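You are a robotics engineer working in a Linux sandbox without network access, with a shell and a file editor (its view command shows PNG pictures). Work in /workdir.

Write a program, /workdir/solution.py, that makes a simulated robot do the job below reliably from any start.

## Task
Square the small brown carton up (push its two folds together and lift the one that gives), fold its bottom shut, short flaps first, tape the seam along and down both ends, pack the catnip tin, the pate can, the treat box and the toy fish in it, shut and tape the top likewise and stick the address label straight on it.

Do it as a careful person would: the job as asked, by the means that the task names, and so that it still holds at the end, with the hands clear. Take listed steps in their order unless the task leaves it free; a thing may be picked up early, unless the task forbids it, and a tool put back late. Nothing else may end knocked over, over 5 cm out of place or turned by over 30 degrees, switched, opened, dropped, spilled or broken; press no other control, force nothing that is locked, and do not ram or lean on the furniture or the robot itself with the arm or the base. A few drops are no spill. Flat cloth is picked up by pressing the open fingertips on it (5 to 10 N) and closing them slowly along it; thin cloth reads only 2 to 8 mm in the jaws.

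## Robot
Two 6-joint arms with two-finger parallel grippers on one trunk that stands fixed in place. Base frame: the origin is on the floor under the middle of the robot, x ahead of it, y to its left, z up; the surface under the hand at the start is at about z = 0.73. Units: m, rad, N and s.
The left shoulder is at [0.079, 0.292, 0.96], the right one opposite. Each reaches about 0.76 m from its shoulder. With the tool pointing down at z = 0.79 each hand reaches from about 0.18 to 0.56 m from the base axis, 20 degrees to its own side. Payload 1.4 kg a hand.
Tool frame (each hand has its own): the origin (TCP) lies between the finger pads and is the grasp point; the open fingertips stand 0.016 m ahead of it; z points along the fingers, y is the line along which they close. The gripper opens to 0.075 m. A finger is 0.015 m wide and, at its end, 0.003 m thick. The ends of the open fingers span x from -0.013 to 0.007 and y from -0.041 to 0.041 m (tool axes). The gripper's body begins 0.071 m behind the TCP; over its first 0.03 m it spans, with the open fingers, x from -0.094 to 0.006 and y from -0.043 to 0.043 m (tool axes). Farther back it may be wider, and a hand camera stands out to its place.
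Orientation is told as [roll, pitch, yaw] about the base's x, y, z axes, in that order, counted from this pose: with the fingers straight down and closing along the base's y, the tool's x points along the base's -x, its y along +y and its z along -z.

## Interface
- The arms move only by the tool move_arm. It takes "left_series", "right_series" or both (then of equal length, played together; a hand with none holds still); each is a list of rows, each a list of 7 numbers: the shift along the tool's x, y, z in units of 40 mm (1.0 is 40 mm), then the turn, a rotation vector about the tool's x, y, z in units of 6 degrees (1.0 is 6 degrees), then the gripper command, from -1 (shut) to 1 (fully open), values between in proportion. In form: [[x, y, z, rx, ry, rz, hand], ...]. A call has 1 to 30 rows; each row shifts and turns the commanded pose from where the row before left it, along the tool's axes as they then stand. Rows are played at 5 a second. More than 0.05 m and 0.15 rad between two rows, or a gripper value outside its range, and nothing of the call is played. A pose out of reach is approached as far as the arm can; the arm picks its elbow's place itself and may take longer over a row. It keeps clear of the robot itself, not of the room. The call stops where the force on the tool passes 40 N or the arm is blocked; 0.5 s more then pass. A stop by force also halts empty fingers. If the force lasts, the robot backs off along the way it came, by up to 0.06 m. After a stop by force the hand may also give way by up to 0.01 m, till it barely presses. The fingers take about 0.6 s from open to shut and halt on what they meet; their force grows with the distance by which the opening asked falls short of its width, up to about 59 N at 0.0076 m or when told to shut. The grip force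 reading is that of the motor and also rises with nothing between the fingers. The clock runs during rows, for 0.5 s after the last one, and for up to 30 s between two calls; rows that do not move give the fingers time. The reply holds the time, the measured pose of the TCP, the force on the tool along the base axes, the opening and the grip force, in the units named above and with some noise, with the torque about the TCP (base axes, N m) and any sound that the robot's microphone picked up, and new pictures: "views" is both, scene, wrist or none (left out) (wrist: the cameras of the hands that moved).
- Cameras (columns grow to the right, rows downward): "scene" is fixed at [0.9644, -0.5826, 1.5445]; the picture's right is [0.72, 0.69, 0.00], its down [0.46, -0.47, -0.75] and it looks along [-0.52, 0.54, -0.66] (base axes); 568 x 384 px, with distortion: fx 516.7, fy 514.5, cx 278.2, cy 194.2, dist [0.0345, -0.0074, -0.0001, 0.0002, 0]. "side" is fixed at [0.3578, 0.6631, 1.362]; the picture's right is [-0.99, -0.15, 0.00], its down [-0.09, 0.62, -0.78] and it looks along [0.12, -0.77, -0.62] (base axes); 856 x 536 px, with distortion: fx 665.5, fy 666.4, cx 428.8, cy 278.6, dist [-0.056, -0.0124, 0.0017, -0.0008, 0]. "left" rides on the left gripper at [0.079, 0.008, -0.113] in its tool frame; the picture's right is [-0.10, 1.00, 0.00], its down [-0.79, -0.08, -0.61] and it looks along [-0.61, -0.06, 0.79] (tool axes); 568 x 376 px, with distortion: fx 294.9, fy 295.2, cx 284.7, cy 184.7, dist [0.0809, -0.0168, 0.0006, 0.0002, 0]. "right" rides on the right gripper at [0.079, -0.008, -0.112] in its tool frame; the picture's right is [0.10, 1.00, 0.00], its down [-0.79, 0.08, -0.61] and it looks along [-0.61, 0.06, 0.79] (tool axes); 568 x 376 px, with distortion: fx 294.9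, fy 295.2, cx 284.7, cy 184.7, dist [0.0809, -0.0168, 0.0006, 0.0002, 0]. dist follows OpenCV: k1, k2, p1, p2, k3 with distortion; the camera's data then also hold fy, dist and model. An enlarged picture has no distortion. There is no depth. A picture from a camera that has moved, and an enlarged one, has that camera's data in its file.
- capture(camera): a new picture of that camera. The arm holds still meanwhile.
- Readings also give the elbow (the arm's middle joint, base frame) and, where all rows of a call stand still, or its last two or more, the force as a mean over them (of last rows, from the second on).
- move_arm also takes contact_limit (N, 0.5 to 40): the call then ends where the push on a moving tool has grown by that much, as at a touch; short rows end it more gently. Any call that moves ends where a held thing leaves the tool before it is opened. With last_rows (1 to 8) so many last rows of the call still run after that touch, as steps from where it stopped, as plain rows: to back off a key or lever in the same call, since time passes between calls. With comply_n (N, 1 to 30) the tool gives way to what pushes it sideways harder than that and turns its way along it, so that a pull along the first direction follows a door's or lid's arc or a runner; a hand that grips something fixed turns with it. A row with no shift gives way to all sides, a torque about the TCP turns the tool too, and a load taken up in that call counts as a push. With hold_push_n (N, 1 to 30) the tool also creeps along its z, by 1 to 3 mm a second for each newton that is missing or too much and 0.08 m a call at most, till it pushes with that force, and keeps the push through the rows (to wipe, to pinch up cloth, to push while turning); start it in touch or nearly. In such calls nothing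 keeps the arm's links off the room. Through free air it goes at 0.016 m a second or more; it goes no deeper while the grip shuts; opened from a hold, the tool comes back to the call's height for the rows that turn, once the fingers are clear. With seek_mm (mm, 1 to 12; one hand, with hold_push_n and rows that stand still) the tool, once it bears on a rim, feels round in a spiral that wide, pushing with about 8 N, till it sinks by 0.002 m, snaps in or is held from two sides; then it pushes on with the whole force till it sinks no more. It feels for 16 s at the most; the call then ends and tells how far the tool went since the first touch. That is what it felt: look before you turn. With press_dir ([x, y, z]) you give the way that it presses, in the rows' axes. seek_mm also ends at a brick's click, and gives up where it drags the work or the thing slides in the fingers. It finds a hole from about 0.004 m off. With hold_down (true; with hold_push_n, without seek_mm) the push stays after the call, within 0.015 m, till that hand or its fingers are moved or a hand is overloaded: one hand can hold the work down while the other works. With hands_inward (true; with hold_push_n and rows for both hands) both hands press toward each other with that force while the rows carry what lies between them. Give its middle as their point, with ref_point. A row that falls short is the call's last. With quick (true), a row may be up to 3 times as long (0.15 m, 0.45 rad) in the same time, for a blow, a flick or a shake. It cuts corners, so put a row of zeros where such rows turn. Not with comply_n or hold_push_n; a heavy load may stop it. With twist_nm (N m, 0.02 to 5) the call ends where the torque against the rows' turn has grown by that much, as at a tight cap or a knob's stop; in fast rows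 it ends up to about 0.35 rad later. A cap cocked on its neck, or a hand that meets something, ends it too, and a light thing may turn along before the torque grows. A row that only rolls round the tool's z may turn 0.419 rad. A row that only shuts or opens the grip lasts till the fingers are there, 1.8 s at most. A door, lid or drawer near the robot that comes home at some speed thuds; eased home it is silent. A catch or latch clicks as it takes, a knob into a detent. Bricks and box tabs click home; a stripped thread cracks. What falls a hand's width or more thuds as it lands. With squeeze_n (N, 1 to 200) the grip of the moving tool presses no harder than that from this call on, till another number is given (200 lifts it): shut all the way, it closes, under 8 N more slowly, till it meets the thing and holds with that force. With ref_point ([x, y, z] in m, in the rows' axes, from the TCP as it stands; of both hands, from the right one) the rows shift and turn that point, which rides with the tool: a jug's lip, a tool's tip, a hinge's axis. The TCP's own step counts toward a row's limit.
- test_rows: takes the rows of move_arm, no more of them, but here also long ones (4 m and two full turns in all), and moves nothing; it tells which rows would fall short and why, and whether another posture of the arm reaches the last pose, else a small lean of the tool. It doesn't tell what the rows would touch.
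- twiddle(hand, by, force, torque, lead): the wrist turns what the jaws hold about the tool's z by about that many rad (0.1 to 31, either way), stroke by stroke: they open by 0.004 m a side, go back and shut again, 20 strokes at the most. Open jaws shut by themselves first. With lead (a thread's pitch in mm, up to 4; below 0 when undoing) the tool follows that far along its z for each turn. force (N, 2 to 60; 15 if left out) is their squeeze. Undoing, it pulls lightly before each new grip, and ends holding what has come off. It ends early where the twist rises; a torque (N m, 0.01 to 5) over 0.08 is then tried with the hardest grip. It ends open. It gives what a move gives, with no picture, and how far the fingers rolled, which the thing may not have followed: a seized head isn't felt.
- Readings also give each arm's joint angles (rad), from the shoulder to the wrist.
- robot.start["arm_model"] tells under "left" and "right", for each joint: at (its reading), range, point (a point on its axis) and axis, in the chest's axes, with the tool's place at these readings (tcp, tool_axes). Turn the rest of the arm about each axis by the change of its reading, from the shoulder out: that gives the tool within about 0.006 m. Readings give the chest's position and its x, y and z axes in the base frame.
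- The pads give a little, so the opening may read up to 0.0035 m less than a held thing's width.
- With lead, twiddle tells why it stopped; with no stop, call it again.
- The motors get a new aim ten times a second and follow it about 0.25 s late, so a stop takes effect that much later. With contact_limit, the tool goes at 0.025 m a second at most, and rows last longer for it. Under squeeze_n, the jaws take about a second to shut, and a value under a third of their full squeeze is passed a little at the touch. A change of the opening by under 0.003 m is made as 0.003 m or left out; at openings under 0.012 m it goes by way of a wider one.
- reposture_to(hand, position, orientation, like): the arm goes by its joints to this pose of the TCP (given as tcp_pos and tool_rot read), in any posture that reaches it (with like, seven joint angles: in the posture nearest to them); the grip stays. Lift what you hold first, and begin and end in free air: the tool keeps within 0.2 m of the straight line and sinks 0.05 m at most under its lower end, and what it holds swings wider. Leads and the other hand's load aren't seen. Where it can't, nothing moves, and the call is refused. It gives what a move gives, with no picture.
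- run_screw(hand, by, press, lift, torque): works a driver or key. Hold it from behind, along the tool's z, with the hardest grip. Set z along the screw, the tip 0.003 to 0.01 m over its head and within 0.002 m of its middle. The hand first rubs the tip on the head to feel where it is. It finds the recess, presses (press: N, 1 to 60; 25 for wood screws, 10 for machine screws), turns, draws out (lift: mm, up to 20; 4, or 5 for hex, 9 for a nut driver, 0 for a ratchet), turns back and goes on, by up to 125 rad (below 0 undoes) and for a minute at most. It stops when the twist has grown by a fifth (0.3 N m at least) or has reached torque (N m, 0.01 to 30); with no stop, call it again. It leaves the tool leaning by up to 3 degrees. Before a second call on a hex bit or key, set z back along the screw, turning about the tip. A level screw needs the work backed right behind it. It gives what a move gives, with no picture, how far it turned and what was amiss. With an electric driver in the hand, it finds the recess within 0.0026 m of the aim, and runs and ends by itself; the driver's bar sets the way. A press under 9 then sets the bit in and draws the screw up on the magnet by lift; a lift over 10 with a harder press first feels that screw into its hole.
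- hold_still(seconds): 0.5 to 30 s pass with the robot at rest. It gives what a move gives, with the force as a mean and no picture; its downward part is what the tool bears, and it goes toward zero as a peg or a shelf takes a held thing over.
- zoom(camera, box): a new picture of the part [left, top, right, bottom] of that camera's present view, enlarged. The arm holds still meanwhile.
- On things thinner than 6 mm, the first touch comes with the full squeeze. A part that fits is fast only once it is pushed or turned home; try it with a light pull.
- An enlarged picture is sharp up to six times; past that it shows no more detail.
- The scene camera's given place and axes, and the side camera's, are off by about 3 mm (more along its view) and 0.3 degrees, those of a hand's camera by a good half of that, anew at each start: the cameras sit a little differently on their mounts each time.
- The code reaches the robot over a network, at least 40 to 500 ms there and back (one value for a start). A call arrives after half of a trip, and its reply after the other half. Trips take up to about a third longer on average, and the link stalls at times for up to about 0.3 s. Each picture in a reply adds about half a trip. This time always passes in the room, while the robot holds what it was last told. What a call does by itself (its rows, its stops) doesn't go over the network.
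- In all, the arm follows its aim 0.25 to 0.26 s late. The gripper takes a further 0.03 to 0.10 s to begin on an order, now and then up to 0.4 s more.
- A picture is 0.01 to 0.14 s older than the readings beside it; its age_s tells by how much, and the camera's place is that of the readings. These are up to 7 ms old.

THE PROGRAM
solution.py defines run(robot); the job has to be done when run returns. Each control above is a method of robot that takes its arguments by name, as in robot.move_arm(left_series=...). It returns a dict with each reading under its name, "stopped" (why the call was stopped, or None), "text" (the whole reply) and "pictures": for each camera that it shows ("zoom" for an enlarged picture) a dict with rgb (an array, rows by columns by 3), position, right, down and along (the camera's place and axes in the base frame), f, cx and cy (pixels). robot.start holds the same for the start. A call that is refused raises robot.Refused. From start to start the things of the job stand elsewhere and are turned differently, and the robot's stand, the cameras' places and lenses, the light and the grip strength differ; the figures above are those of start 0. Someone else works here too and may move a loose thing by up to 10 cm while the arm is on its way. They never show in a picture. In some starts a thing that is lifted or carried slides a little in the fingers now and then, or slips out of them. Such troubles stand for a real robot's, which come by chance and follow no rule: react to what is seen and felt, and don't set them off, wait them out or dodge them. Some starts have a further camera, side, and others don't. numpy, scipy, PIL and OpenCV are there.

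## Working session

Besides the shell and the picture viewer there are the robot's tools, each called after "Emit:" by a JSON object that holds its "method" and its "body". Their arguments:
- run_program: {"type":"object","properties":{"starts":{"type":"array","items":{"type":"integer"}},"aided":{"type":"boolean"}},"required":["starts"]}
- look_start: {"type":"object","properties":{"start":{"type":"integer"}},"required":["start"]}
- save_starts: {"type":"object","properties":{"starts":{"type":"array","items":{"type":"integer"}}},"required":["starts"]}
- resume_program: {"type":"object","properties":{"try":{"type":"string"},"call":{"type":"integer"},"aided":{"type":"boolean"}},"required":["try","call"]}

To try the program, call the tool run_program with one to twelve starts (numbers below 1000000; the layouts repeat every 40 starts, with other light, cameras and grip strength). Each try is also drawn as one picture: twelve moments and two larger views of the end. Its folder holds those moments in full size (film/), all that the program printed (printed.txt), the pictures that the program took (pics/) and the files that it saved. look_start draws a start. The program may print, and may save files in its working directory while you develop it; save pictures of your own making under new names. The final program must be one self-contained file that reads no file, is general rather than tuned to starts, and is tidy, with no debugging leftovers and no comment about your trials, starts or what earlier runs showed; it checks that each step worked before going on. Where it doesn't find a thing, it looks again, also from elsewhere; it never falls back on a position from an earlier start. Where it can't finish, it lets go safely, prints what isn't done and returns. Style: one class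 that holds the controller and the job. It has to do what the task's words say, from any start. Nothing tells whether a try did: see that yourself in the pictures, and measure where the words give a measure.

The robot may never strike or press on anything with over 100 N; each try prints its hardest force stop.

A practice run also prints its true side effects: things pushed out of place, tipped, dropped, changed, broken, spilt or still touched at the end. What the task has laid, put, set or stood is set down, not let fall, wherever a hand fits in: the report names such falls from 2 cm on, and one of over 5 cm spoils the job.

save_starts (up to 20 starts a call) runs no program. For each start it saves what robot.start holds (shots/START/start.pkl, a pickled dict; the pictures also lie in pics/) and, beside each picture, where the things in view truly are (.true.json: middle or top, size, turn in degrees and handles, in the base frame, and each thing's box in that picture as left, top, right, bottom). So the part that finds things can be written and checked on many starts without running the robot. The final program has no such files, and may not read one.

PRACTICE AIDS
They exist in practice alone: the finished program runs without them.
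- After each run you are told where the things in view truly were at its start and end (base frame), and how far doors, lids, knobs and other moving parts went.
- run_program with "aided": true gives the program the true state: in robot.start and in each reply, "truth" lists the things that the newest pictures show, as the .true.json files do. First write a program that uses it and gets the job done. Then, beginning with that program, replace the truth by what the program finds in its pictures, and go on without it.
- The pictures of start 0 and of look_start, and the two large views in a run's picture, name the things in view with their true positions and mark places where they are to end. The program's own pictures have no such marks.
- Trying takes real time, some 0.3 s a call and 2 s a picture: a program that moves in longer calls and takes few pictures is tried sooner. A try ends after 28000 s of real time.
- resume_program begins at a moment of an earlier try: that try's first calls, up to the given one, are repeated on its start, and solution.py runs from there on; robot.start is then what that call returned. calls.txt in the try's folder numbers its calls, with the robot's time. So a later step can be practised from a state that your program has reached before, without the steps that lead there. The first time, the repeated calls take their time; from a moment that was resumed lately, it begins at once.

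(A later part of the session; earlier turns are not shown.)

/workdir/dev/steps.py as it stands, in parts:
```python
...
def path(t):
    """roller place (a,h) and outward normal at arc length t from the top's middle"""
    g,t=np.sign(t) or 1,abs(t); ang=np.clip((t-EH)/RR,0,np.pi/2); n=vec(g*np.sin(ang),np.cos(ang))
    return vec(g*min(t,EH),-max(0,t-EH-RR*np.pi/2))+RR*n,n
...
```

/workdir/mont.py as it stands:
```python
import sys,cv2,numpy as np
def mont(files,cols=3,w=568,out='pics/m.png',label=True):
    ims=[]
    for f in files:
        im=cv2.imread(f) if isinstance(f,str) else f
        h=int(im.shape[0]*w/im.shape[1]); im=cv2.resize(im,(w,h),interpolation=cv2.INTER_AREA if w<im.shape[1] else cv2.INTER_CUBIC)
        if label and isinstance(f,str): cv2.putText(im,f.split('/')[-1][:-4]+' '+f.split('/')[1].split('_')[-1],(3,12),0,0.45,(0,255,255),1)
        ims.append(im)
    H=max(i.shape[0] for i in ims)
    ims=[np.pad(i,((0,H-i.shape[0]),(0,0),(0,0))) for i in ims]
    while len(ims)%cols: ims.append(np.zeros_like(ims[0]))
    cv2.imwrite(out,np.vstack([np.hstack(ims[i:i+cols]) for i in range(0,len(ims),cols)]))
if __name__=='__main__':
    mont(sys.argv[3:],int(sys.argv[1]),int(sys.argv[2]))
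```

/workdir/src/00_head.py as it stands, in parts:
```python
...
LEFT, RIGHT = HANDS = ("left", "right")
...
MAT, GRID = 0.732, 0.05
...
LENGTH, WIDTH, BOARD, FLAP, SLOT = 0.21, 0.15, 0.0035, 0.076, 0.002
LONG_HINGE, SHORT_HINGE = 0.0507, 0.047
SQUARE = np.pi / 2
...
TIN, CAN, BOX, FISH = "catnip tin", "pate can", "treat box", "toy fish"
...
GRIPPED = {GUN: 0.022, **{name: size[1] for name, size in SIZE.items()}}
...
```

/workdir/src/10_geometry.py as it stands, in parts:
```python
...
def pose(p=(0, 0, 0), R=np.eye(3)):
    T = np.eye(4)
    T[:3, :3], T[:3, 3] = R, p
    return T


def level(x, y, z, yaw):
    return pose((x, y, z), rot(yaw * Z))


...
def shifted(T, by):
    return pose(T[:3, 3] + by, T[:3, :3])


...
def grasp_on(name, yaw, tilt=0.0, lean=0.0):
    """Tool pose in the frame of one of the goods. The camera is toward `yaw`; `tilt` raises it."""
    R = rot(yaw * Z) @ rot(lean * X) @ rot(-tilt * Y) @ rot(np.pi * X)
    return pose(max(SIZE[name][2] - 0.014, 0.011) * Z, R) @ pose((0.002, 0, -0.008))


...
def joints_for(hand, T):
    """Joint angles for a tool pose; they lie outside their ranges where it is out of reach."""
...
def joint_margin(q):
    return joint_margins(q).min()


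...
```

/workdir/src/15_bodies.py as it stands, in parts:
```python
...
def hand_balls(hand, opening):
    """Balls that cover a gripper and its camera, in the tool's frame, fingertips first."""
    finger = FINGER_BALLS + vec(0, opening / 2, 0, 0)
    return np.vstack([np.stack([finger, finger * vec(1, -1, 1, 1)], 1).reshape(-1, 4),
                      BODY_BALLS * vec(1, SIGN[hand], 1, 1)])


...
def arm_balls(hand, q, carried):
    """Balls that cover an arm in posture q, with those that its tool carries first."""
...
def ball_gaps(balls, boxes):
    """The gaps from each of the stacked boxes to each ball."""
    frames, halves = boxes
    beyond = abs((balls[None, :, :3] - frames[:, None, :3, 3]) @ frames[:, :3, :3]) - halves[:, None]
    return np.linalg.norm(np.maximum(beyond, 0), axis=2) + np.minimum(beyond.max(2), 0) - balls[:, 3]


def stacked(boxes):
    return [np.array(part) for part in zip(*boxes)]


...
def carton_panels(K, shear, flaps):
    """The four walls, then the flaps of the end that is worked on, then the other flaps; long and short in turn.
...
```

```bash
cd /workdir && cat src/75_carton.py
```

```text
    # ------------------------------------------------------------ squaring the carton up

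    def squaring_plan(self, K, least=-np.inf):
        """How easily the folds of the carton at K are pushed together, and how far each hand is skewed for it."""
        boxes, ease, skews = self.boxes(CARTON), 1, {}
        self.opening = dict(FOLD_OPENING)
        for hand in HANDS:
            def rate(least, skew):
                T = fold_pose(K, self.shear, hand, self.shear, skew)
                poses = [shifted(T, -0.015 * SIGN[hand] * K[:3, 0]), fold_pose(K, self.shear, hand, 1.83, skew)]
                return self.ease(hand, poses, boxes, least=least)

            if ease > least:
                rating, (skews[hand],) = self.best(rate, SIGN[hand] * vec(0, 0.35, 0.6, -0.3), enough=0.6)
                ease = min(ease, rating)
        return ease, skews

    def flat_room(self, K):
        """The gap between the flat carton at K and the things round it."""
        edge = placed(level(*K[:3, 3], yaw_of(K)), outline(LENGTH + WIDTH, 2 * (LONG_HINGE + FLAP), 0.005))
        return ball_gaps(edge, self.boxes("table", CARTON)).min()

    def squaring_ease(self, K, least=-np.inf):
        room = min(self.flat_room(K), K[0, 3] - 0.18 * abs(K[0, 0]) - self.front - 0.06) / EASY_GAP
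        room = min(room, 1 if abs(wrap(yaw_of(K) + SQUARE)) < 0.3 else 0)
        return room if room <= least else min(room, self.squaring_plan(K, least)[0])

    def drag_flat(self, target):
        """Press on the flat carton and slide it as far toward `target` as the room and one hold allow."""
        K, boxes = self.things[CARTON], self.boxes(CARTON)
        centre, turn = K[:3, 3], wrap(yaw_of(target) - yaw_of(K))
        self.opening = {h: 0.05 for h in HANDS}
        needed = min(self.flat_room(K), 0.015) - 0.002

        def moved(by, angle, part=1):
            return pose(centre + part * by, rot(part * angle * Z)) @ pose(-centre)

        def hold(hand, spot, motion):
            outward = unit((spot - (0.06, 0.3 * SIGN[hand], 0)) * (1, 1, 0))
            poses = [tool(np.r_[spot[:2], MAT + 0.01], tilt * outward - Z, np.cross(Z, outward)) for tilt in (0, 0.25, 0.5)]
            ease, (T,) = self.best(lambda least, T: self.ease(hand, [T, motion @ T], boxes, least=least), poses, enough=0.3)
            on_table = min(spot[0], apply(motion, spot)[0]) > self.front + 0.01
            return {hand: T} if ease > 0.15 and on_table else {}

        def holds(by, angle):
            if min(self.flat_room(moved(by, angle, part) @ K) for part in np.arange(8, 0, -1) / 8) < needed:
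                return {}
            for skew in (0, -0.4, 0.4):
                arm = 0.1 * heading(SQUARE + skew - angle / 2)
                both = {**hold(LEFT, centre + arm, moved(by, angle)), **hold(RIGHT, centre - arm, moved(by, angle))}
                if len(both) == 2:
                    return both
            return {} if angle else hold(LEFT, centre, moved(by, 0)) or hold(RIGHT, centre, moved(by, 0))

        steps = itertools.product(np.clip(turn, -0.8, 0.8) * vec(1, 0.5, 0), *[np.arange(-0.12, 0.121, 0.03)] * 2)
        for angle, *off in sorted(steps, key=lambda step: 0.3 * abs(turn - step[0]) + np.hypot(*step[1:])):
            by = np.r_[target[:2, 3] + off - centre[:2], 0]
            poses = holds(by, angle) if centre[0] + by[0] > self.front + 0.06 else {}
            if poses:
                break
        self.note("pick", "drag", list(poses), centre, by, np.degrees([turn, angle]))  #dev
        require(poses, "the flat carton cannot be slid into place")
        for hand, T in poses.items():
            self.travel(hand, shifted(T, 0.03 * Z))
        self.move(0.04, **poses)
        motion = moved(by, angle)
        self.push = {h: (2 * unit((motion @ T - T)[:3, 3] - 1e-6 * Z) - 5 * Z, TIP * Z) for h, T in poses.items()}
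        self.move(0.06, **{h: [moved(by, angle, part) @ T for part in (0, 0.25, 0.5, 0.75, 1)] for h, T in poses.items()})
        self.remember(CARTON, motion @ K)

    def place_flat(self):
        K = self.things[CARTON]

        def at(spot, yaw):
            return pose((*spot, K[2, 3]), rot((yaw - yaw_of(K)) * Z) @ K[:3, :3])

        top, picks = self.best(lambda least, *p: self.squaring_ease(at(*p), least), self.spots((0.44, 0.03)),
                               vec(0, 0.2, -0.2) - SQUARE)
        self.note("pick", "flat place", round(top, 2), picks)  #dev

        def is_placed():
            self.see_carton()
            K = self.things[CARTON]
            return apart(K, at(*picks))[0] < 0.04 and self.squaring_ease(K) > min(top, 0.6) / 2

        self.achieve(is_placed, lambda: self.drag_flat(at(*picks)), tries=8)

    def push_folds(self):
        """Push the two folds together, lift the one that gives, and take it well past square as card springs back."""
        if self.shear < 0.25:
            self.place_flat()
        K, first = self.things[CARTON], self.shear
        skews, inward = self.squaring_plan(K)[1], {h: SIGN[h] * K[:3, 0] for h in HANDS}

        def at(shear, back=0.0, up=0.0):
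            return {h: shifted(fold_pose(K, first, h, shear, skews[h]), up * Z - back * inward[h]) for h in HANDS}

        def press(force, shear, down=0.0):
            slope = np.arctan2(WIDTH * np.sin(shear), LENGTH + WIDTH * np.cos(shear))
            self.push = {LEFT: (force * np.cos(slope) * inward[LEFT] - (1.5 + force / 8) * Z, TIP * Z),
                         RIGHT: (force * (np.cos(slope) * inward[RIGHT] - np.sin(slope) * Z) - down * Z, TIP * Z)}

        def check(limit):
            self.err("fold", *HANDS)  #dev
            require(max(np.linalg.norm(self.lag(h)) for h in HANDS) < limit, "a fold has slipped off the fingertips")

        for hand, T in at(first, 0.015, 0.04).items():
            self.travel(hand, T)
        self.move(**at(first, 0.014, 0.008))
        self.settle(*HANDS)
        press(0, first, 2)
        self.move(0.03, **at(first, 0.012, -0.001 - 0.006 * (first > 0.1)))
        self.move(0.02, **at(first, 0, -0.001 - 0.006 * (first > 0.1)))
        for force in np.unique(np.minimum((4, 7, 12, 18), np.interp(first, *FOLD_FORCE))):
            press(force, first, 1.5 * (force < 7))
            self.stay(*HANDS, rows=2)
            if force == 7:
                self.move(0.03, right=at(first, 0, 0.015)[RIGHT])
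            check(0.025 + 0.02 * (first > 0.1))
        self.shear = 1.4
        self.remember(CARTON, pose(np.r_[K[:2, 3], MAT + WIDTH / 2 + BOARD], K[:3, :3]))
        for shear, force in zip(*FOLD_FORCE):
            if shear > first + 0.05:
                press(force, shear)
                self.move(0.05, **at(shear))
                check(0.04)

        def lean(shear, force):
            self.push = {RIGHT: (force * unit(0.35 * inward[RIGHT] - Z), TIP * Z)}
            self.move(0.05, right=at(shear)[RIGHT])

        lean(1.83, 5)
        self.move(left=[at(1.83, 0.04, 0.05)[LEFT], at(1.83, 0.12, 0.2)[LEFT]])
        lean(2.1, 4)
        lean(2.32, 4)
        self.robot.hold_still(seconds=SETTING)
        for shear, force in ((2.06, 2), (1.8, 1), (1.54, 0), (1.22, 0)):
            lean(shear, force)
        self.move(right=at(1.22, 0.03, 0.03)[RIGHT])

    def square_up(self):
        self.achieve(lambda: self.see_carton() and self.shear > 1.25, self.push_folds, tries=6)

    # ------------------------------------------------------------ turning and moving the carton

    def tip_up(self):
        """Pinch the uppermost flap of the lying carton and lift it until the carton stands on its other end."""
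        K = self.things[CARTON]
        ahead, axis = -K[:3, 2], np.cross(K[:3, 2], Z)
        roof = max(range(4), key=lambda index: self.solids[CARTON][index][0][2, 3])
        wall, half = self.solids[CARTON][roof]
        hinge = wall @ pose(half[2] * Z)
        reach = np.max((box_corners(self.solids[CARTON]) - K[:3, 3]) @ ahead)
        foot = np.r_[(K[:3, 3] + reach * ahead)[:2], MAT]
        slide = vec(max(0.41, self.front + 0.1), np.clip(K[1, 3], -0.03, 0.12), MAT) - (K[2, 3] - MAT) * ahead - foot

        def motion(angle):
            part = np.clip((angle - 0.12) / 1.1, 0, 1)
            return pose(foot + part * slide + 0.012 * np.sin(np.pi * part) * Z, rot(angle * axis)) @ pose(-foot)

        def plan(first, last, skew, flip):
            grasp = tool(vec(-0.04 * skew, 0, 0.038), skew * X - Z, flip * Y)
            way = [motion(angle) @ hinge @ pose(R=rot((angle - np.clip(angle + 0.3, first, last)) * X)) @ grasp
                   for angle in np.linspace(0.12, SQUARE, 9)]
            entry = shifted(way[0], apply(hinge, vec(-0.04 * skew, 0, 0.024)) - apply(way[0], TIP * Z))
            return [entry @ pose(-0.07 * Z), entry] + way + [way[-1] @ pose(-0.05 * Z)]

        self.opening = {h: 0.07 for h in HANDS}
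        boxes = self.boxes(CARTON)
        ease, (*picks, hand) = self.best(lambda least, *p: self.ease(p[-1], plan(*p[:-1]), boxes, least=least),
                                         (0.6, 0.75), (1.35, 1.2), (0.45, -0.45, 0, 0.8, -0.8), (1, -1), HANDS, enough=0.5)
        self.note("pick", "tip up", round(ease, 2), picks, hand)  #dev
        require(ease > 0, "no arm can tip the carton up")
        way = plan(*picks)
        self.travel(hand, shifted(way[0], -0.02 * Z))
        self.move(0.08, **{hand: way[1]})
        self.opening[hand] = 0.01
        self.move(0.05, **{hand: way[2]})
        self.pinch(hand)
        self.snap("pinch", K[:3, 3] + .05 * Z, .6, ("scene",))  #dev
        self.remember(CARTON, motion(SQUARE) @ K)
        self.move(0.08, **{hand: way[3:-3]})
        self.snap("mid", K[:3, 3] + .05 * Z, .6, ("scene",))  #dev
        self.move(0.04, **{hand: way[-3:-1]})
        self.snap("up", K[:3, 3] + .05 * Z, .6, ("scene",)); self.err("up", hand)  #dev
        self.grip(**{hand: 0.03})
        self.move(**{hand: way[-1]})

    def pinch(self, hand):
        self.grip(FLAP_SQUEEZE, **{hand: 0.0})
        require(self.jaws(hand) > 0.0012, "the flap is not between the fingers")

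    def roll_over(self):
        """Clamp the upturned carton near an upper corner, lift it till it hangs and lay it on its far short wall."""
        K = self.carton_frame(X)
        ahead, across, height = K[:3, 0], np.cross(Z, K[:3, 0]), 2 * LONG_HINGE + FLAP + BOARD / 2
        foot = np.r_[(K[:3, 3] + (LENGTH / 2 + BOARD) * ahead)[:2], MAT]
        slide = vec(max(0.45, self.front + 0.1), 0.03, MAT) - height / 2 * ahead - foot
        radius = (height - 0.025) * Z - (LENGTH - 0.018) * ahead
        upright = np.arctan2(-radius @ ahead, radius[2])
        stages = [(0, 0, 0.045, 0.015), (0, 0, 0, 0.01), *((upright * part, 0.6 * part, 0, 0) for part in np.arange(6) / 5),
                  (upright, 0.7, 0.008, 0), (upright, 1, 0.008, 0),
                  *((angle, 1, 0, 0) for angle in np.linspace(upright + 0.1, SQUARE, 5)),
                  (SQUARE, 1, 0, 0.012), (SQUARE, 1, 0.045, 0.015)]

        def motion(angle, part, up):
            return pose(foot + part * slide + up * Z, rot(angle * across)) @ pose(-foot)

        self.opening, ways = {h: FULL_OPENING for h in HANDS}, {}
        for hand in HANDS:
            def plan(tilt, swing, lean):
                return [pad_on(hand, apply(motion(angle, part, up), foot + radius + SIGN[hand] * (WIDTH / 2 + BOARD + out) * across),
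                               across, tilt, lean - swing * min(1, angle / upright), FULL_OPENING) for angle, part, up, out in stages]

            ways[hand] = plan(*self.pick(hand, plan, (0.75, 0.85), (0.6, 0.3, 0), (0.5, 0.7, 0.2, 0.9), but=(CARTON,), enough=0.5))
        for hand in HANDS:
            self.travel(hand, ways[hand][0])
        self.move(0.08, **{h: way[1] for h, way in ways.items()})
        self.settle(*HANDS, tries=2)
        self.push = {h: (-5 * SIGN[h] * across, vec(0, SIGN[h] * FULL_OPENING / 2, TIP)) for h in HANDS}
        self.move(0.03, **{h: way[2] for h, way in ways.items()})
        self.err("clamp", *HANDS)  #dev
        self.move(0.06, **{h: way[3:8] for h, way in ways.items()})
        self.snap("hang", K[:3, 3] + .05 * Z, .7, ("scene",)); self.err("hang", *HANDS)  #dev
        require((self.lag(LEFT) - self.lag(RIGHT)) @ across < 0.02, "the carton has slipped from the hands")
        self.remember(CARTON, motion(SQUARE, 1, 0) @ K)
        self.move(0.06, **{h: way[8:-2] for h, way in ways.items()})
        self.push.clear()
        self.move(0.06, **{h: way[-2:] for h, way in ways.items()})

    def stand_up(self):
        """Bring the end that is to be worked on to the top."""
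        self.achieve(lambda: self.see_carton() and self.things[CARTON][2, 2] > 0.5,
                     lambda: self.roll_over() if self.things[CARTON][2, 2] < -0.5 else self.tip_up(), tries=6)

    def turn_over(self):
        self.shear, self.flaps = np.pi - self.shear, self.flaps[::-1, [2, 1, 0, 3]]
        self.remember(CARTON, self.things[CARTON] @ pose(R=rot(np.pi * X)))
        self.stand_up()

    def carton_frame(self, toward):
        """The carton's pose, with its length counted in the direction nearer to `toward`."""
        if self.things[CARTON][:3, 0] @ toward < 0:
            self.flaps = np.roll(self.flaps, 2, axis=1)
            self.remember(CARTON, self.things[CARTON] @ level(0, 0, 0, np.pi))
        return self.things[CARTON]

    def spots(self, near):
        spots = itertools.product(np.arange(max(0.34, self.front + 0.07), 0.55, 0.02), np.arange(-0.14, 0.25, 0.02))
        return sorted(spots, key=lambda spot: np.linalg.norm(np.subtract(spot, near)))

    def bring_carton(self, rate, near, yaws):
        """See to it that the standing carton is at a place that `rate` likes."""
        self.see_carton()
        height, others = self.things[CARTON][2, 3], self.boxes("table", CARTON, *filter(self.is_packed, SIZE))
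        edge = outline(LENGTH + 0.02, WIDTH + 0.02, 0)
        edge = np.vstack([edge + vec(0, 0, MAT + up - height, 0) for up in (0.02, 0.075)])

        def rating(K, least=-np.inf):
            room = ball_gaps(placed(K, edge), others).min() / EASY_GAP
            return room if room <= least else min(room, rate(K, least))

        top, (spot, yaw) = self.best(lambda least, spot, yaw: rating(level(*spot, height, yaw), least),
                                     self.spots(near), yaws, enough=0.8)
        target = level(*spot, height, yaw)
        self.note("pick", "place", round(top, 2), vec(*spot), yaw, "now", round(rating(self.carton_frame(heading(yaw))), 2))  #dev

        def is_there():
            self.see_carton()
            K = self.carton_frame(heading(yaw))
            distance, angle = apart(K, target)
            return angle < 0.25 and K[0, 3] > self.front + 0.05 and (rating(K) > min(top, 0.8) / 2 or distance + angle / 5 < 0.012)

        self.achieve(is_there, lambda: self.shift_carton(target), tries=6)

    def shift_carton(self, target):
        """Lift the open carton by a long flap and take it as far toward `target` as one grip allows."""
        K = self.things[CARTON]
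        packed = list(filter(self.is_packed, SIZE))

        def plan(part, skew, hand, index, flip):
            grasp = inverse(K) @ self.solids[CARTON][index][0] @ tool(0.005 * Z, skew * X - Z, flip * Y)
            way = [blend(K, target, step) @ grasp for step in np.linspace(0, part, 5)]
            return [way[0] @ pose(-0.05 * Z), way[0], *(shifted(T, 0.006 * Z) for T in way), way[-1], way[-1] @ pose(-0.05 * Z)]

        self.opening = {h: 0.036 for h in HANDS}
        boxes = self.boxes(CARTON)
        ease, picks = self.best(lambda least, *p: self.ease(p[2], plan(*p), boxes, least=least),
                                (1, 0.6, 0.3), (0, 0.3, -0.3, 0.6, -0.6, 1, -1), HANDS, (4, 6), (1, -1), enough=0.3)
        self.note("pick", "shift", round(ease, 2), picks)  #dev
        require(ease > 0, "no arm can move the carton")
        hand, way, motion = picks[2], plan(*picks), blend(K, target, picks[0]) @ inverse(K)
        self.travel(hand, way[0])
        self.move(**{hand: way[1]})
        self.pinch(hand)
        for name in [CARTON] + packed:
            self.remember(name, motion @ self.things[name])
        self.move(0.06, **{hand: way[2:-1]})
        self.grip(**{hand: 0.036})
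        self.move(**{hand: way[-1]})

    # ------------------------------------------------------------ folding the flaps

    def hinges(self, K, pair):
        """The way from the right hand's flap of a pair to the left hand's, and the middle of each one's hinge."""
        across = K[:3, 1 - pair] * np.sign(K[1, 1 - pair])
        half, height = ((WIDTH, LONG_HINGE), (LENGTH, SHORT_HINGE))[pair]
        return across, {h: K[:3, 3] + SIGN[h] * (half + BOARD) / 2 * across + height * Z for h in HANDS}

    def fold_pair(self, pair, end):
        """Fold two opposite flaps in at once, so that the pushes cancel, and hold them till their creases have set."""
        across, hinge = self.hinges(self.things[CARTON], pair)
        angle = {h: self.flaps[0, max((pair, pair + 2), key=lambda i: SIGN[h] * self.solids[CARTON][i][0][:3, 3] @ across)]
                 for h in HANDS}

        def jaws(a):
            return np.interp(a, (0.6, 1.3), (0.06, 0.02))

        def normal(hand, a):
            return SIGN[hand] * across * np.cos(a) + Z * np.sin(a)

        def at(hand, a, tilt, lean, gap=0.002):
            point = hinge[hand] + np.interp(a, (0.35, 1.2), (0.055, 0.042)) * normal(hand, a + SQUARE) + gap * normal(hand, a)
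            return pad_on(hand, point, across, tilt * np.interp(a, (0.5, 1.3), (0.6, 1)), lean, jaws(a))

        def felt(hand):
            arm = apply(self.here(hand), (-0.002, SIGN[hand] * self.opening[hand] / 2, TIP)) - hinge[hand]
            return np.arctan2(-SIGN[hand] * arm @ across, arm[2]) + 0.035

        self.opening = {h: jaws(angle[h]) for h in HANDS}
        style = {h: self.pick(h, lambda *p: [shifted(at(h, angle[h], *p, 0.012), 0.035 * Z), at(h, end, *p)],
                              (0.75, 0.85, 0.95), (0.15, 0.35, -0.1, 0.55, 0.7), but=(CARTON,), enough=0.6) for h in HANDS}
        for hand in HANDS:
            self.travel(hand, shifted(at(hand, angle[hand], *style[hand], 0.012), 0.035 * Z))
        self.move(**{h: at(h, angle[h], *style[h], 0.008) for h in HANDS})
        self.shear, self.flaps[0, pair::2] = SQUARE, SPRING_BACK * (end - 0.1)
        for _ in range(14):
            aim = {h: min(angle[h] + 0.35, min(angle.values()) + 0.56, end) for h in HANDS}
            self.opening = {h: jaws(aim[h]) for h in HANDS}
            self.push = {h: (-np.interp(angle[h], (0, 0.17, 0.7, 1.57), (3.5, 5, 5, 3.5)) * normal(h, angle[h]),
                             vec(0, SIGN[h] * self.opening[h] / 2, TIP)) for h in HANDS}
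            self.move(0.05, **{h: at(h, aim[h], *style[h]) for h in HANDS})
            angle = {h: felt(h) for h in HANDS}
            self.note("fold", np.degrees(list(angle.values())).round())  #dev
            if min(aim.values()) == end and min(angle.values()) > end - 0.23:
                self.robot.hold_still(seconds=SETTING)
                break
        self.push.clear()
        self.move(0.06, **{h: [at(h, 0.75 * angle[h], *style[h]), at(h, 0.45 * angle[h], *style[h]),
                               shifted(at(h, 0.2, *style[h], 0.02), 0.02 * Z)] for h in HANDS})
        self.remember(CARTON, self.things[CARTON])

    def crease_pose(self, K, hand, opening, up, lean=0.3, tilt=0.1):
        across, hinge = self.hinges(K, SHORT)
        return pad_on(hand, hinge[hand] + 0.0028 * SIGN[hand] * across + up * Z, across, tilt, lean, opening)

    def crease(self):
        """Squeeze each short flap against its wall, so that it stays down while the long flaps are folded over it."""
        K, depth = self.things[CARTON], 0.022
        self.opening = {h: 0.05 for h in HANDS}
        style = {h: self.pick(h, lambda *p: [self.crease_pose(K, h, 0.04, up, *p) for up in (0.05, -depth)],
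                              (0.3, 0.4, 0.2), (0.1, 0.2, 0.3), but=(CARTON,), enough=0.5) for h in HANDS}

        def at(opening, up):
            return {h: self.crease_pose(K, h, opening, up, *style[h]) for h in HANDS}

        for hand, T in at(0.04, 0.05).items():
            self.travel(hand, T)
        self.settle(*HANDS, tries=2)
        self.push = {h: (-4 * Z, TIP * Z) for h in HANDS}
        self.move(0.05, **at(0.042, -depth))
        self.flaps[0, SHORT::2] = 1.64
        for opening in (0.036, 0.025, 0.0133):
            self.opening = {h: opening for h in HANDS}
            self.send({h: [self.solve(h, T)] * 2 for h, T in at(opening, -depth).items()}, squeeze_n=30)
        self.robot.hold_still(seconds=SETTING)
        self.snap("crease", K[:3, 3], .5, ("scene",)); self.err("crease", *HANDS)  #dev
        self.push.clear()
        self.opening = {h: 0.045 for h in HANDS}
        self.move(0.06, **at(0.035, -depth / 2))
        self.move(0.08, **at(0.035, 0.03))
        self.remember(CARTON, K)

    def creasing_ease(self, K, least):
        boxes = self.boxes(CARTON, *SIZE)
        return min(self.ease(h, [self.crease_pose(K, h, 0.04, up) for up in (0.05, -0.022)], boxes, least=least) for h in HANDS)

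    def fold_short_flaps(self):
        def fold():
            self.bring_carton(self.creasing_ease, (0.4, 0.0), (SQUARE, SQUARE - 0.2))
            return self.fold_pair(SHORT, 1.95) if self.flaps[0, SHORT::2].min() < 0.8 else self.crease()

        self.achieve(lambda: self.see_carton() and self.flaps[0, SHORT::2].min() > 1.5, fold, tries=6)

    def fold_long_flaps(self):
        def fold():
            self.bring_carton(self.taping_ease, *TAPING_PLACE)
            self.fold_pair(LONG, SQUARE)

        self.achieve(lambda: self.see_carton() and self.flaps[0, LONG::2].min() > 0.7, fold)
```

```bash
cd /workdir && cat src/80_tape.py mock.py build.py show.sh dev/draw.py
```

```text
    # ------------------------------------------------------------ taping

    def take_gun(self, flipped):
        self.opening[LEFT] = 0.05
        self.pick_up(LEFT, GUN, gun_grasp(flipped))

    def lay_gun(self, T):
        """See to it that the gun lies at T."""
        def is_there():
            self.see(GUN, LEFT)
            distance, angle = apart(self.things[GUN] @ pose(ROLL), T @ pose(ROLL))
            return distance < 0.015 and angle < 0.12

        def carry():
            self.take_gun(False)
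            self.put_down(LEFT, T)

        self.achieve(is_there, carry, park=False)

    def turn_gun(self):
        """Lay the gun across the mat's left edge, where the hand can grip it either way round."""
        self.opening[LEFT] = 0.05

        def rest(ahead, yaw):
            return level(self.front + ahead, self.side - 0.065, MAT + GUN_HEIGHT, yaw) @ pose(-ROLL)

        self.gun_rest = rest(*self.pick(LEFT, lambda *p: [T for flipped in (False, True) for T in hovering(rest(*p) @ gun_grasp(flipped))],
                                        (0.08, 0.11, 0.14, 0.17), np.arange(-1.9, -0.6, 0.1), but=(GUN,), enough=0.7))
        self.lay_gun(self.gun_rest)

    def taping_plan(self, K, least=-np.inf):
        """How easily the carton at K is taped, and where the right hand holds it: first on the seam, then beside it."""
        seam, boxes = K @ SEAM, self.boxes(CARTON, GUN, *SIZE)
        _, grasp = self.carried.get(LEFT, (GUN, gun_grasp(True)))
        poses = [seam @ gun_at(run)[0] @ grasp for run in (-TAPE_RUN, -CORNER, HANDOVER, 0.03, CORNER, TAPE_RUN)]
        with self.as_if_holding(LEFT, GUN, grasp):
            ease = self.ease(LEFT, poses, boxes, least=least)
            if ease <= least:
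                return ease, []
            arms = [self.balls(LEFT, self.posture(LEFT, T)) for T in poses]
        holds = []
        for opening, passing, choices in ((0.04, arms[2:], ((0, 0.03, -0.03), (-0.06,), (1.3, 1.57, 1.05), (0.8, 0.95, 0.6))),
                                          (FULL_OPENING, arms[:3], ((0.055, 0.04), (0,), (0.8, 0.96, 1.1, 1.22), (0.8, 0.95)))):
            self.opening[RIGHT] = opening
            rating, picks = self.best(lambda least, *p: self.ease(RIGHT, [seam @ press_pose(*p)], boxes, passing, least),
                                      *choices, enough=0.8)
            ease, holds = min(ease, rating), [picks] + holds
        return ease, holds

    def taping_ease(self, K, least):
        return self.taping_plan(K, least)[0]

    def roll(self, seam, runs):
        """Roll the gun over these stations, easing off round the corners, and tell what was heard."""
        grasp, sounds = self.carried[LEFT][1], ""
        roller = apply(inverse(grasp), ROLLER)
        for run in runs:
            T, normal = gun_at(run)
            force = np.interp(abs(abs(run) - CORNER), (0.011, 0.02), (1.5, ROLLER_FORCE))
            aimed, reached = (apply(inverse(seam) @ tool_pose, roller)[1] for tool_pose in (self.aim(LEFT), self.here(LEFT)))
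            self.push[LEFT] = seam[:3, :3] @ (0.5 * np.cross(Y, normal) - force * normal), roller
            self.move(0.04, left=seam @ shifted(T, np.clip(aimed - reached / 2, -0.02, 0.02) * Y) @ grasp)
            sounds += str(self.reply.get("heard"))
            self.note("roll", round(run * 1000), (1000 * apply(inverse(seam) @ self.here(LEFT), roller)).round(), self.reply.get("heard"))  #dev
        self.check_hold(LEFT)
        return sounds

    def tape_seam(self):
        """Hold the long flaps down and run the gun up the near end, along the seam and down the far end."""
        if self.flaps[0, LONG::2].max() < 1.2:
            self.bring_carton(self.taping_ease, *TAPING_PLACE)
        if apart(self.things[GUN], self.gun_rest)[0] > 0.03:
            self.lay_gun(self.gun_rest)
        self.take_gun(True)
        seam = self.carton_frame(X) @ SEAM
        self.travel(LEFT, seam @ shifted(gun_at(-CORNER)[0], vec(-0.035, 0.07, 0.07)) @ gun_grasp(True))
        self.see_gun_in_hand()
        self.see_carton()
        require(apart(seam, self.things[CARTON] @ SEAM)[0] < 0.02, "the carton is not where it was")
        seam, grasp = self.things[CARTON] @ SEAM, self.carried[LEFT][1]
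        ease, (first, second) = self.taping_plan(self.things[CARTON])
        self.note("pick", "tape", round(ease, 2), first, second)  #dev

        def hold(picks, up=0.0):
            return shifted(seam @ press_pose(*picks), up * Z)

        def gun(run, off, up=0.0, tilt=None):
            T, normal = gun_at(run, tilt)
            return seam @ shifted(T, off * normal + up * Z) @ grasp

        across_seam = first[0], 0, 0.8, first[3]
        self.travel(RIGHT, hold(across_seam, 0.07))
        self.move(right=hold(across_seam, 0.045))
        self.push[RIGHT] = -14 * Z, TIP * Z
        self.move(0.04, right=[hold(across_seam), hold(first)])
        self.move(left=[gun(-TAPE_RUN, 0.02, 0.09), gun(-TAPE_RUN, 0.01)])
        self.err("hold", RIGHT)  #dev
        require(abs(self.lag(RIGHT)[2]) < 0.018, "the long flaps do not close")
        self.settle(LEFT, point=apply(inverse(grasp), ROLLER), within=0.003, tries=3)
        self.push[LEFT] = 2.5 * seam[:3, 0], apply(inverse(grasp), ROLLER)
        self.move(0.02, left=gun(-TAPE_RUN, 0))
        round_corner = vec(-0.02, -0.012, -0.004, 0.004, 0.012, 0.02)
        sounds = self.roll(seam, [-TAPE_RUN, -0.168, -0.153, *(round_corner - CORNER), -0.075, HANDOVER])
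        require("rip" in sounds and "snap" not in sounds, "the tape does not stick")

        del self.push[RIGHT]
        self.opening[RIGHT] = 0.04
        self.move(0.08, right=[hold(first, 0.03), hold(second, 0.03)])
        self.push[RIGHT] = -13 * Z, TIP * Z
        self.move(0.04, right=hold(second))
        self.flaps[0, LONG::2] = SQUARE
        self.remember(CARTON, self.things[CARTON])
        sounds = self.roll(seam, [-0.02, 0.01, 0.04, 0.06, 0.08, *(round_corner + CORNER), 0.153, 0.168, TAPE_RUN])
        require("snap" not in sounds, "the tape has torn")

        self.push[LEFT] = -2 * seam[:3, 0], apply(inverse(grasp), ROLLER)
        self.move(0.04, left=gun(TAPE_RUN, 0, tilt=0.35))
        self.note("cut", self.reply.get("heard"))  #dev
        del self.push[LEFT]
        self.move(0.06, left=[gun(TAPE_RUN, 0.02, tilt=0.35), gun(TAPE_RUN, 0.02, 0.09, tilt=0.35)])
        self.push.clear()
        self.move(right=hold(second, 0.05))
        self.taped = True

    def close_end(self):
        """Fold the upper end shut, short flaps first, and tape it."""
        self.fold_short_flaps()
        if self.gun_rest is None:
            self.turn_gun()
        self.fold_long_flaps()
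        self.taped = False
        self.achieve(lambda: self.see_carton() and self.taped and self.see_tape(), self.tape_seam)
"""Kinematic stand-in for smoke tests: python3 mock.py [start]"""
import sys,os,runpy,copy
from kin import *
import geo
class Mock:
    class Refused(Exception): pass
    def __init__(s,n):
        s.start=geo.start(n); s.truth=list(geo.truth(n).values()); s.start['truth']=s.truth
        s.T={h:read_pose(s.start,h) for h in SIDES}; s.g={h:1 for h in SIDES}; s.t=0; s.n=0
    def reply(s,pics=()):
        s.n+=1
        r={'stopped':None,'text':'','time':s.t,'truth':s.truth,'pictures':{c:dict(s.start['pictures'][c if c!='zoom' else 'scene']) for c in pics}}
        for h in SIDES:
            T=s.T[h]; q=ik(h,T); g=SIGN[h]
            r.update({h+'_tcp_pos':T[:3,3].tolist(),h+'_tool_rot':Rotation.from_matrix(T[:3,:3]@DOWN).as_euler('xyz').tolist(),h+'_contact_force':[0,0,0],h+'_torque':[0,0,0],h+'_opening':(s.g[h]+1)*.0375,h+'_grasp_force':0,h+'_joint angles':[-g*q[0],q[1],0,q[2],q[3],np.pi/2+g*q[4],-g*q[5]]})
        return r
    def move_arm(s,left_series=None,right_series=None,views=None,**k):
        if left_series and right_series: assert len(left_series)==len(right_series)
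        for h,S in zip(SIDES,(left_series,right_series)):
            if S is None: continue
            assert 1<=len(S)<=30; worst=9
            for r in S:
                r=np.array(r); m=3 if k.get('quick') else 1
                assert np.linalg.norm(r[:3])*.04<=.05*m and np.linalg.norm(r[3:6])*np.radians(6)<=.15*m and abs(r[6])<=1,r
                s.T[h]=s.T[h]@pose(r[:3]*.04,rot(r[3:6]*np.radians(6))); s.g[h]=r[6]
                q=ik(h,s.T[h])
                if margin(q)<worst: worst,wq,wp=margin(q),q,s.T[h][:3,3]
            if worst<0: print('  mock: call',s.n+1,h,'out of range',wq.round(2),wp.round(3))
        s.t+=len(left_series or right_series)*.2+.7
        return s.reply([h for h,S in zip(SIDES,(left_series,right_series)) if S and views in('wrist','both')]+(['scene'] if views in('scene','both') else []))
    def reposture_to(s,hand,position,orientation,**k): s.T[hand]=pose(position,Rotation.from_euler("xyz",orientation).as_matrix()@DOWN); return s.reply()
    def hold_still(s,seconds): s.t+=seconds; return s.reply()
    def capture(s,camera): return {'pictures':s.reply([camera])['pictures'],'truth':s.truth}
    def zoom(s,camera,box): return {'pictures':s.reply(['zoom'])['pictures'],'truth':s.truth}
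if __name__=='__main__':
    m=Mock(int(sys.argv[1]) if len(sys.argv)>1 else 0); os.makedirs('/tmp/mock',exist_ok=True); os.chdir('/tmp/mock')
    G=runpy.run_path('/workdir/solution.py'); G.get('Packer',Mock).fit_arms=lambda s,x: setattr(s,'grid_shift',np.zeros(3))
    if G.get('STATE'): m.T=G['pickle'].loads(G['zlib'].decompress(G['base64'].b64decode(G['STATE'])))['command']
    G['run'](m); print('mock ok',m.n,'calls',round(m.t),'s')
"""build.py [experiment.py [checkpoint.pkl]]: no argument builds the final program."""
import sys,glob,base64,zlib,pickle
src=''.join(open(f).read() for f in sorted(glob.glob('/workdir/src/*.py')))
if len(sys.argv)==1:
    src=''.join(l for l in src.splitlines(True) if not l.rstrip().endswith('#dev'))
else:
    st=''
    if len(sys.argv)>2:
        b=open(sys.argv[2],'rb').read(); st=base64.b64encode(zlib.compress(b)).decode(); print('resume at call',pickle.loads(b)['calls'])
    src+=open('/workdir/dev/devlib.py').read()+open('/workdir/dev/draw.py').read()+open(sys.argv[1]).read()+'\nSTATE=%r\n'%st
open('/workdir/solution.py','w').write(src); compile(src,'solution.py','exec')
# show.sh [cols width pattern]: notes and montage of the newest run
rm -f pics/m.png; d=$(sh last.sh); echo $d; cut -c1-220 $d/notes.txt | sed 's/red tape gun\[0.489, 0.344, 0.761\] y2.0 t0//'; python3 mont.py ${1:-4} ${2:-400} $d/s[0-9]*${3:-}.jpg
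def draw(s,name,confs):
    """top and side ortho views of balls/boxes (mock only)"""
    ims=[]
    for q in confs:
        row=[]
        for ax in ((1,0),(1,2),(0,2)):
            im=np.full((420,460,3),255,np.uint8); S=500
            def px(p):
                a=-p[1]+.42 if ax[0]==1 else p[0]+.02; b=.8-p[0] if ax[1]==0 else 1.5-p[2]; return int(a*S),int(b*S)
            for T,h in zip(*s.boxes()):
                c=apply(T,np.array(list(itertools.product((-1,1),repeat=3)))*h)
                for i in range(8):
                    for k in (1,2,4):
                        if i&k: cv2.line(im,px(c[i]),px(c[i^k]),(0,120,0),1)
            for h,col in zip(HANDS,((255,0,0),(0,0,255))):
                for b in s.balls(h,s.posture(h,q[h]) if h in q else None): cv2.circle(im,px(b),int(b[3]*S),col,1)
            row.append(im)
        ims.append(np.hstack(row))
    cv2.imwrite('/workdir/pics/%s.png'%name,np.vstack(ims))
```

```bash
cd /workdir && cat ed.py lib.py && cat > dev/search8.py <<'E'
import sys; sys.path.insert(0,'/workdir')
from lib import *
np.set_printoptions(precision=3,suppress=True,linewidth=200)
for fl in (0,-.35,-.55):
  for (x,y,yaw) in ((.38,-.05,-.9),(.44,-.02,-.9),(.42,0,-1.3)):
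    K=level(x,y,MAT+LONG_HINGE+BOARD/2,yaw); B=stacked(carton_panels(K,SQUARE,np.array([[fl]*4,[SQUARE]*4]))[:8]); o=[]
    for name,(a,b) in {BOX:(-.019,-.031),FISH:(.06,-.031),TIN:(-.027,.032),CAN:(.029,.032)}.items():
        best=(-9,)
        for tilt in np.arange(0,.55,.05):
          for lean in np.arange(-.25,.26,.05):
            T=K@pose((a,b,BOARD/2-SHORT_HINGE))@grasp_on(name,np.pi*(a<0),tilt,lean*np.sign(a)); T=shifted(T,abs(lean)*GRIPPED[name]/3*Z)
            g=[]
            for up in (0,.02):
                q=joints_for(RIGHT,shifted(T,up*Z)); g.append((ball_gaps(arm_balls(RIGHT,q,hand_balls(RIGHT,GRIPPED[name]+.006)),B).min(),joint_margin(q)))
            g=np.min(g,0); best=max(best,(min(g[0],g[1]/10),round(g[0]*1000),round(g[1],2),round(tilt,2),round(lean,2)))
        o.append([float(v) for v in best[1:]])
    print(fl,x,y,yaw,o)
E
python3 dev/search8.py
```

```text
"""from ed import *: sub(file, old, new), cut(file, from_text, to_text, new)"""
import glob
def F(f): return f if '/' in f else glob.glob('/workdir/src/%s*.py'%f)[0]
def sub(f,a,b,all=False):
    f=F(f); s=open(f).read(); assert s.count(a)==1 or (all and a in s),(f,s.count(a),a); open(f,'w').write(s.replace(a,b))
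def cut(f,a,b,new):
    f=F(f); s=open(f).read(); i=s.index(a); j=s.index(b,i+1) if b else len(s); open(f,'w').write(s[:i]+new+s[j:])
import glob,pickle
exec(''.join(open(f).read() for f in sorted(glob.glob('/workdir/src/*.py'))))
from mont import mont
np.set_printoptions(precision=3,suppress=True,linewidth=220)
def load(f): return pickle.load(open(f,'rb'))
def plane_view(p,origin,u,v,size,res,tick=0.01):
    """picture of the plane origin+a*u+b*v (a right, b up), with tick marks"""
    a=np.arange(size[0],size[1],res); b=np.arange(size[3],size[2],-res)
    P=vec(*origin)+a[None,:,None]*vec(*u)+b[:,None,None]*vec(*v); uv=project(p,P).astype(np.float32)
    im=cv2.remap(p['rgb'][:,:,::-1].copy(),uv[...,0],uv[...,1],cv2.INTER_CUBIC)
    if tick:
        for i in np.arange(np.ceil(size[0]/tick),size[1]/tick):
            for j in np.arange(np.ceil(size[2]/tick),size[3]/tick):
                c=(int(round((i*tick-size[0])/res)),int(round((size[3]-j*tick)/res))); cv2.circle(im,c,1 if (i%5 or j%5) else 3,(255,0,0),-1)
                if i%5==0 and j%5==0: cv2.putText(im,'%d,%d'%(round(i*tick*1000),round(j*tick*1000)),(c[0]+3,c[1]-3),0,.4,(255,255,255),1)
    return im
def loadpng(f):
    import json
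    p=json.load(open(f[:-4]+'.json')); p['rgb']=cv2.imread(f)[:,:,::-1].copy(); p['pose']=stated_pose(p); return p
0 0.38 -0.05 -0.9 [[-11.0, 0.61, 0.15, -0.05], [-8.0, 0.42, 0.0, -0.05], [-4.0, 0.61, 0.2, 0.25], [-4.0, 0.5, 0.0, 0.25]]
0 0.44 -0.02 -0.9 [[-11.0, 0.55, 0.15, -0.05], [-8.0, 0.4, 0.0, -0.05], [-4.0, 0.62, 0.2, 0.25], [-3.0, 0.47, 0.0, 0.25]]
0 0.42 0 -1.3 [[-10.0, 0.14, 0.15, -0.1], [-7.0, 0.41, 0.2, -0.1], [0.0, 0.17, 0.25, 0.25], [-3.0, 0.88, 0.0, 0.25]]
-0.35 0.38 -0.05 -0.9 [[-2.0, 0.56, 0.05, -0.15], [-3.0, 0.45, 0.05, -0.15], [5.0, 0.57, 0.1, 0.25], [1.0, 0.55, 0.1, 0.25]]
-0.35 0.44 -0.02 -0.9 [[-2.0, 0.37, 0.05, -0.15], [-3.0, 0.41, 0.05, -0.15], [5.0, 0.58, 0.1, 0.25], [1.0, 0.51, 0.1, 0.25]]
-0.35 0.42 0 -1.3 [[-1.0, 0.13, 0.05, -0.2], [-3.0, 0.43, 0.05, -0.15], [5.0, 0.12, 0.1, 0.25], [1.0, 0.8, 0.1, 0.25]]
-0.55 0.38 -0.05 -0.9 [[2.0, 0.51, 0.0, -0.2], [1.0, 0.51, 0.2, -0.2], [7.0, 0.54, 0.05, 0.25], [2.0, 0.52, 0.05, 0.25]]
-0.55 0.44 -0.02 -0.9 [[2.0, 0.27, 0.0, -0.2], [1.0, 0.34, 0.2, -0.2], [7.0, 0.56, 0.05, 0.25], [2.0, 0.49, 0.05, 0.25]]
-0.55 0.42 0 -1.3 [[4.0, 0.12, 0.0, -0.25], [2.0, 0.24, 0.2, -0.2], [7.0, 0.11, 0.05, 0.25], [2.0, 0.84, 0.05, 0.25]]
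```

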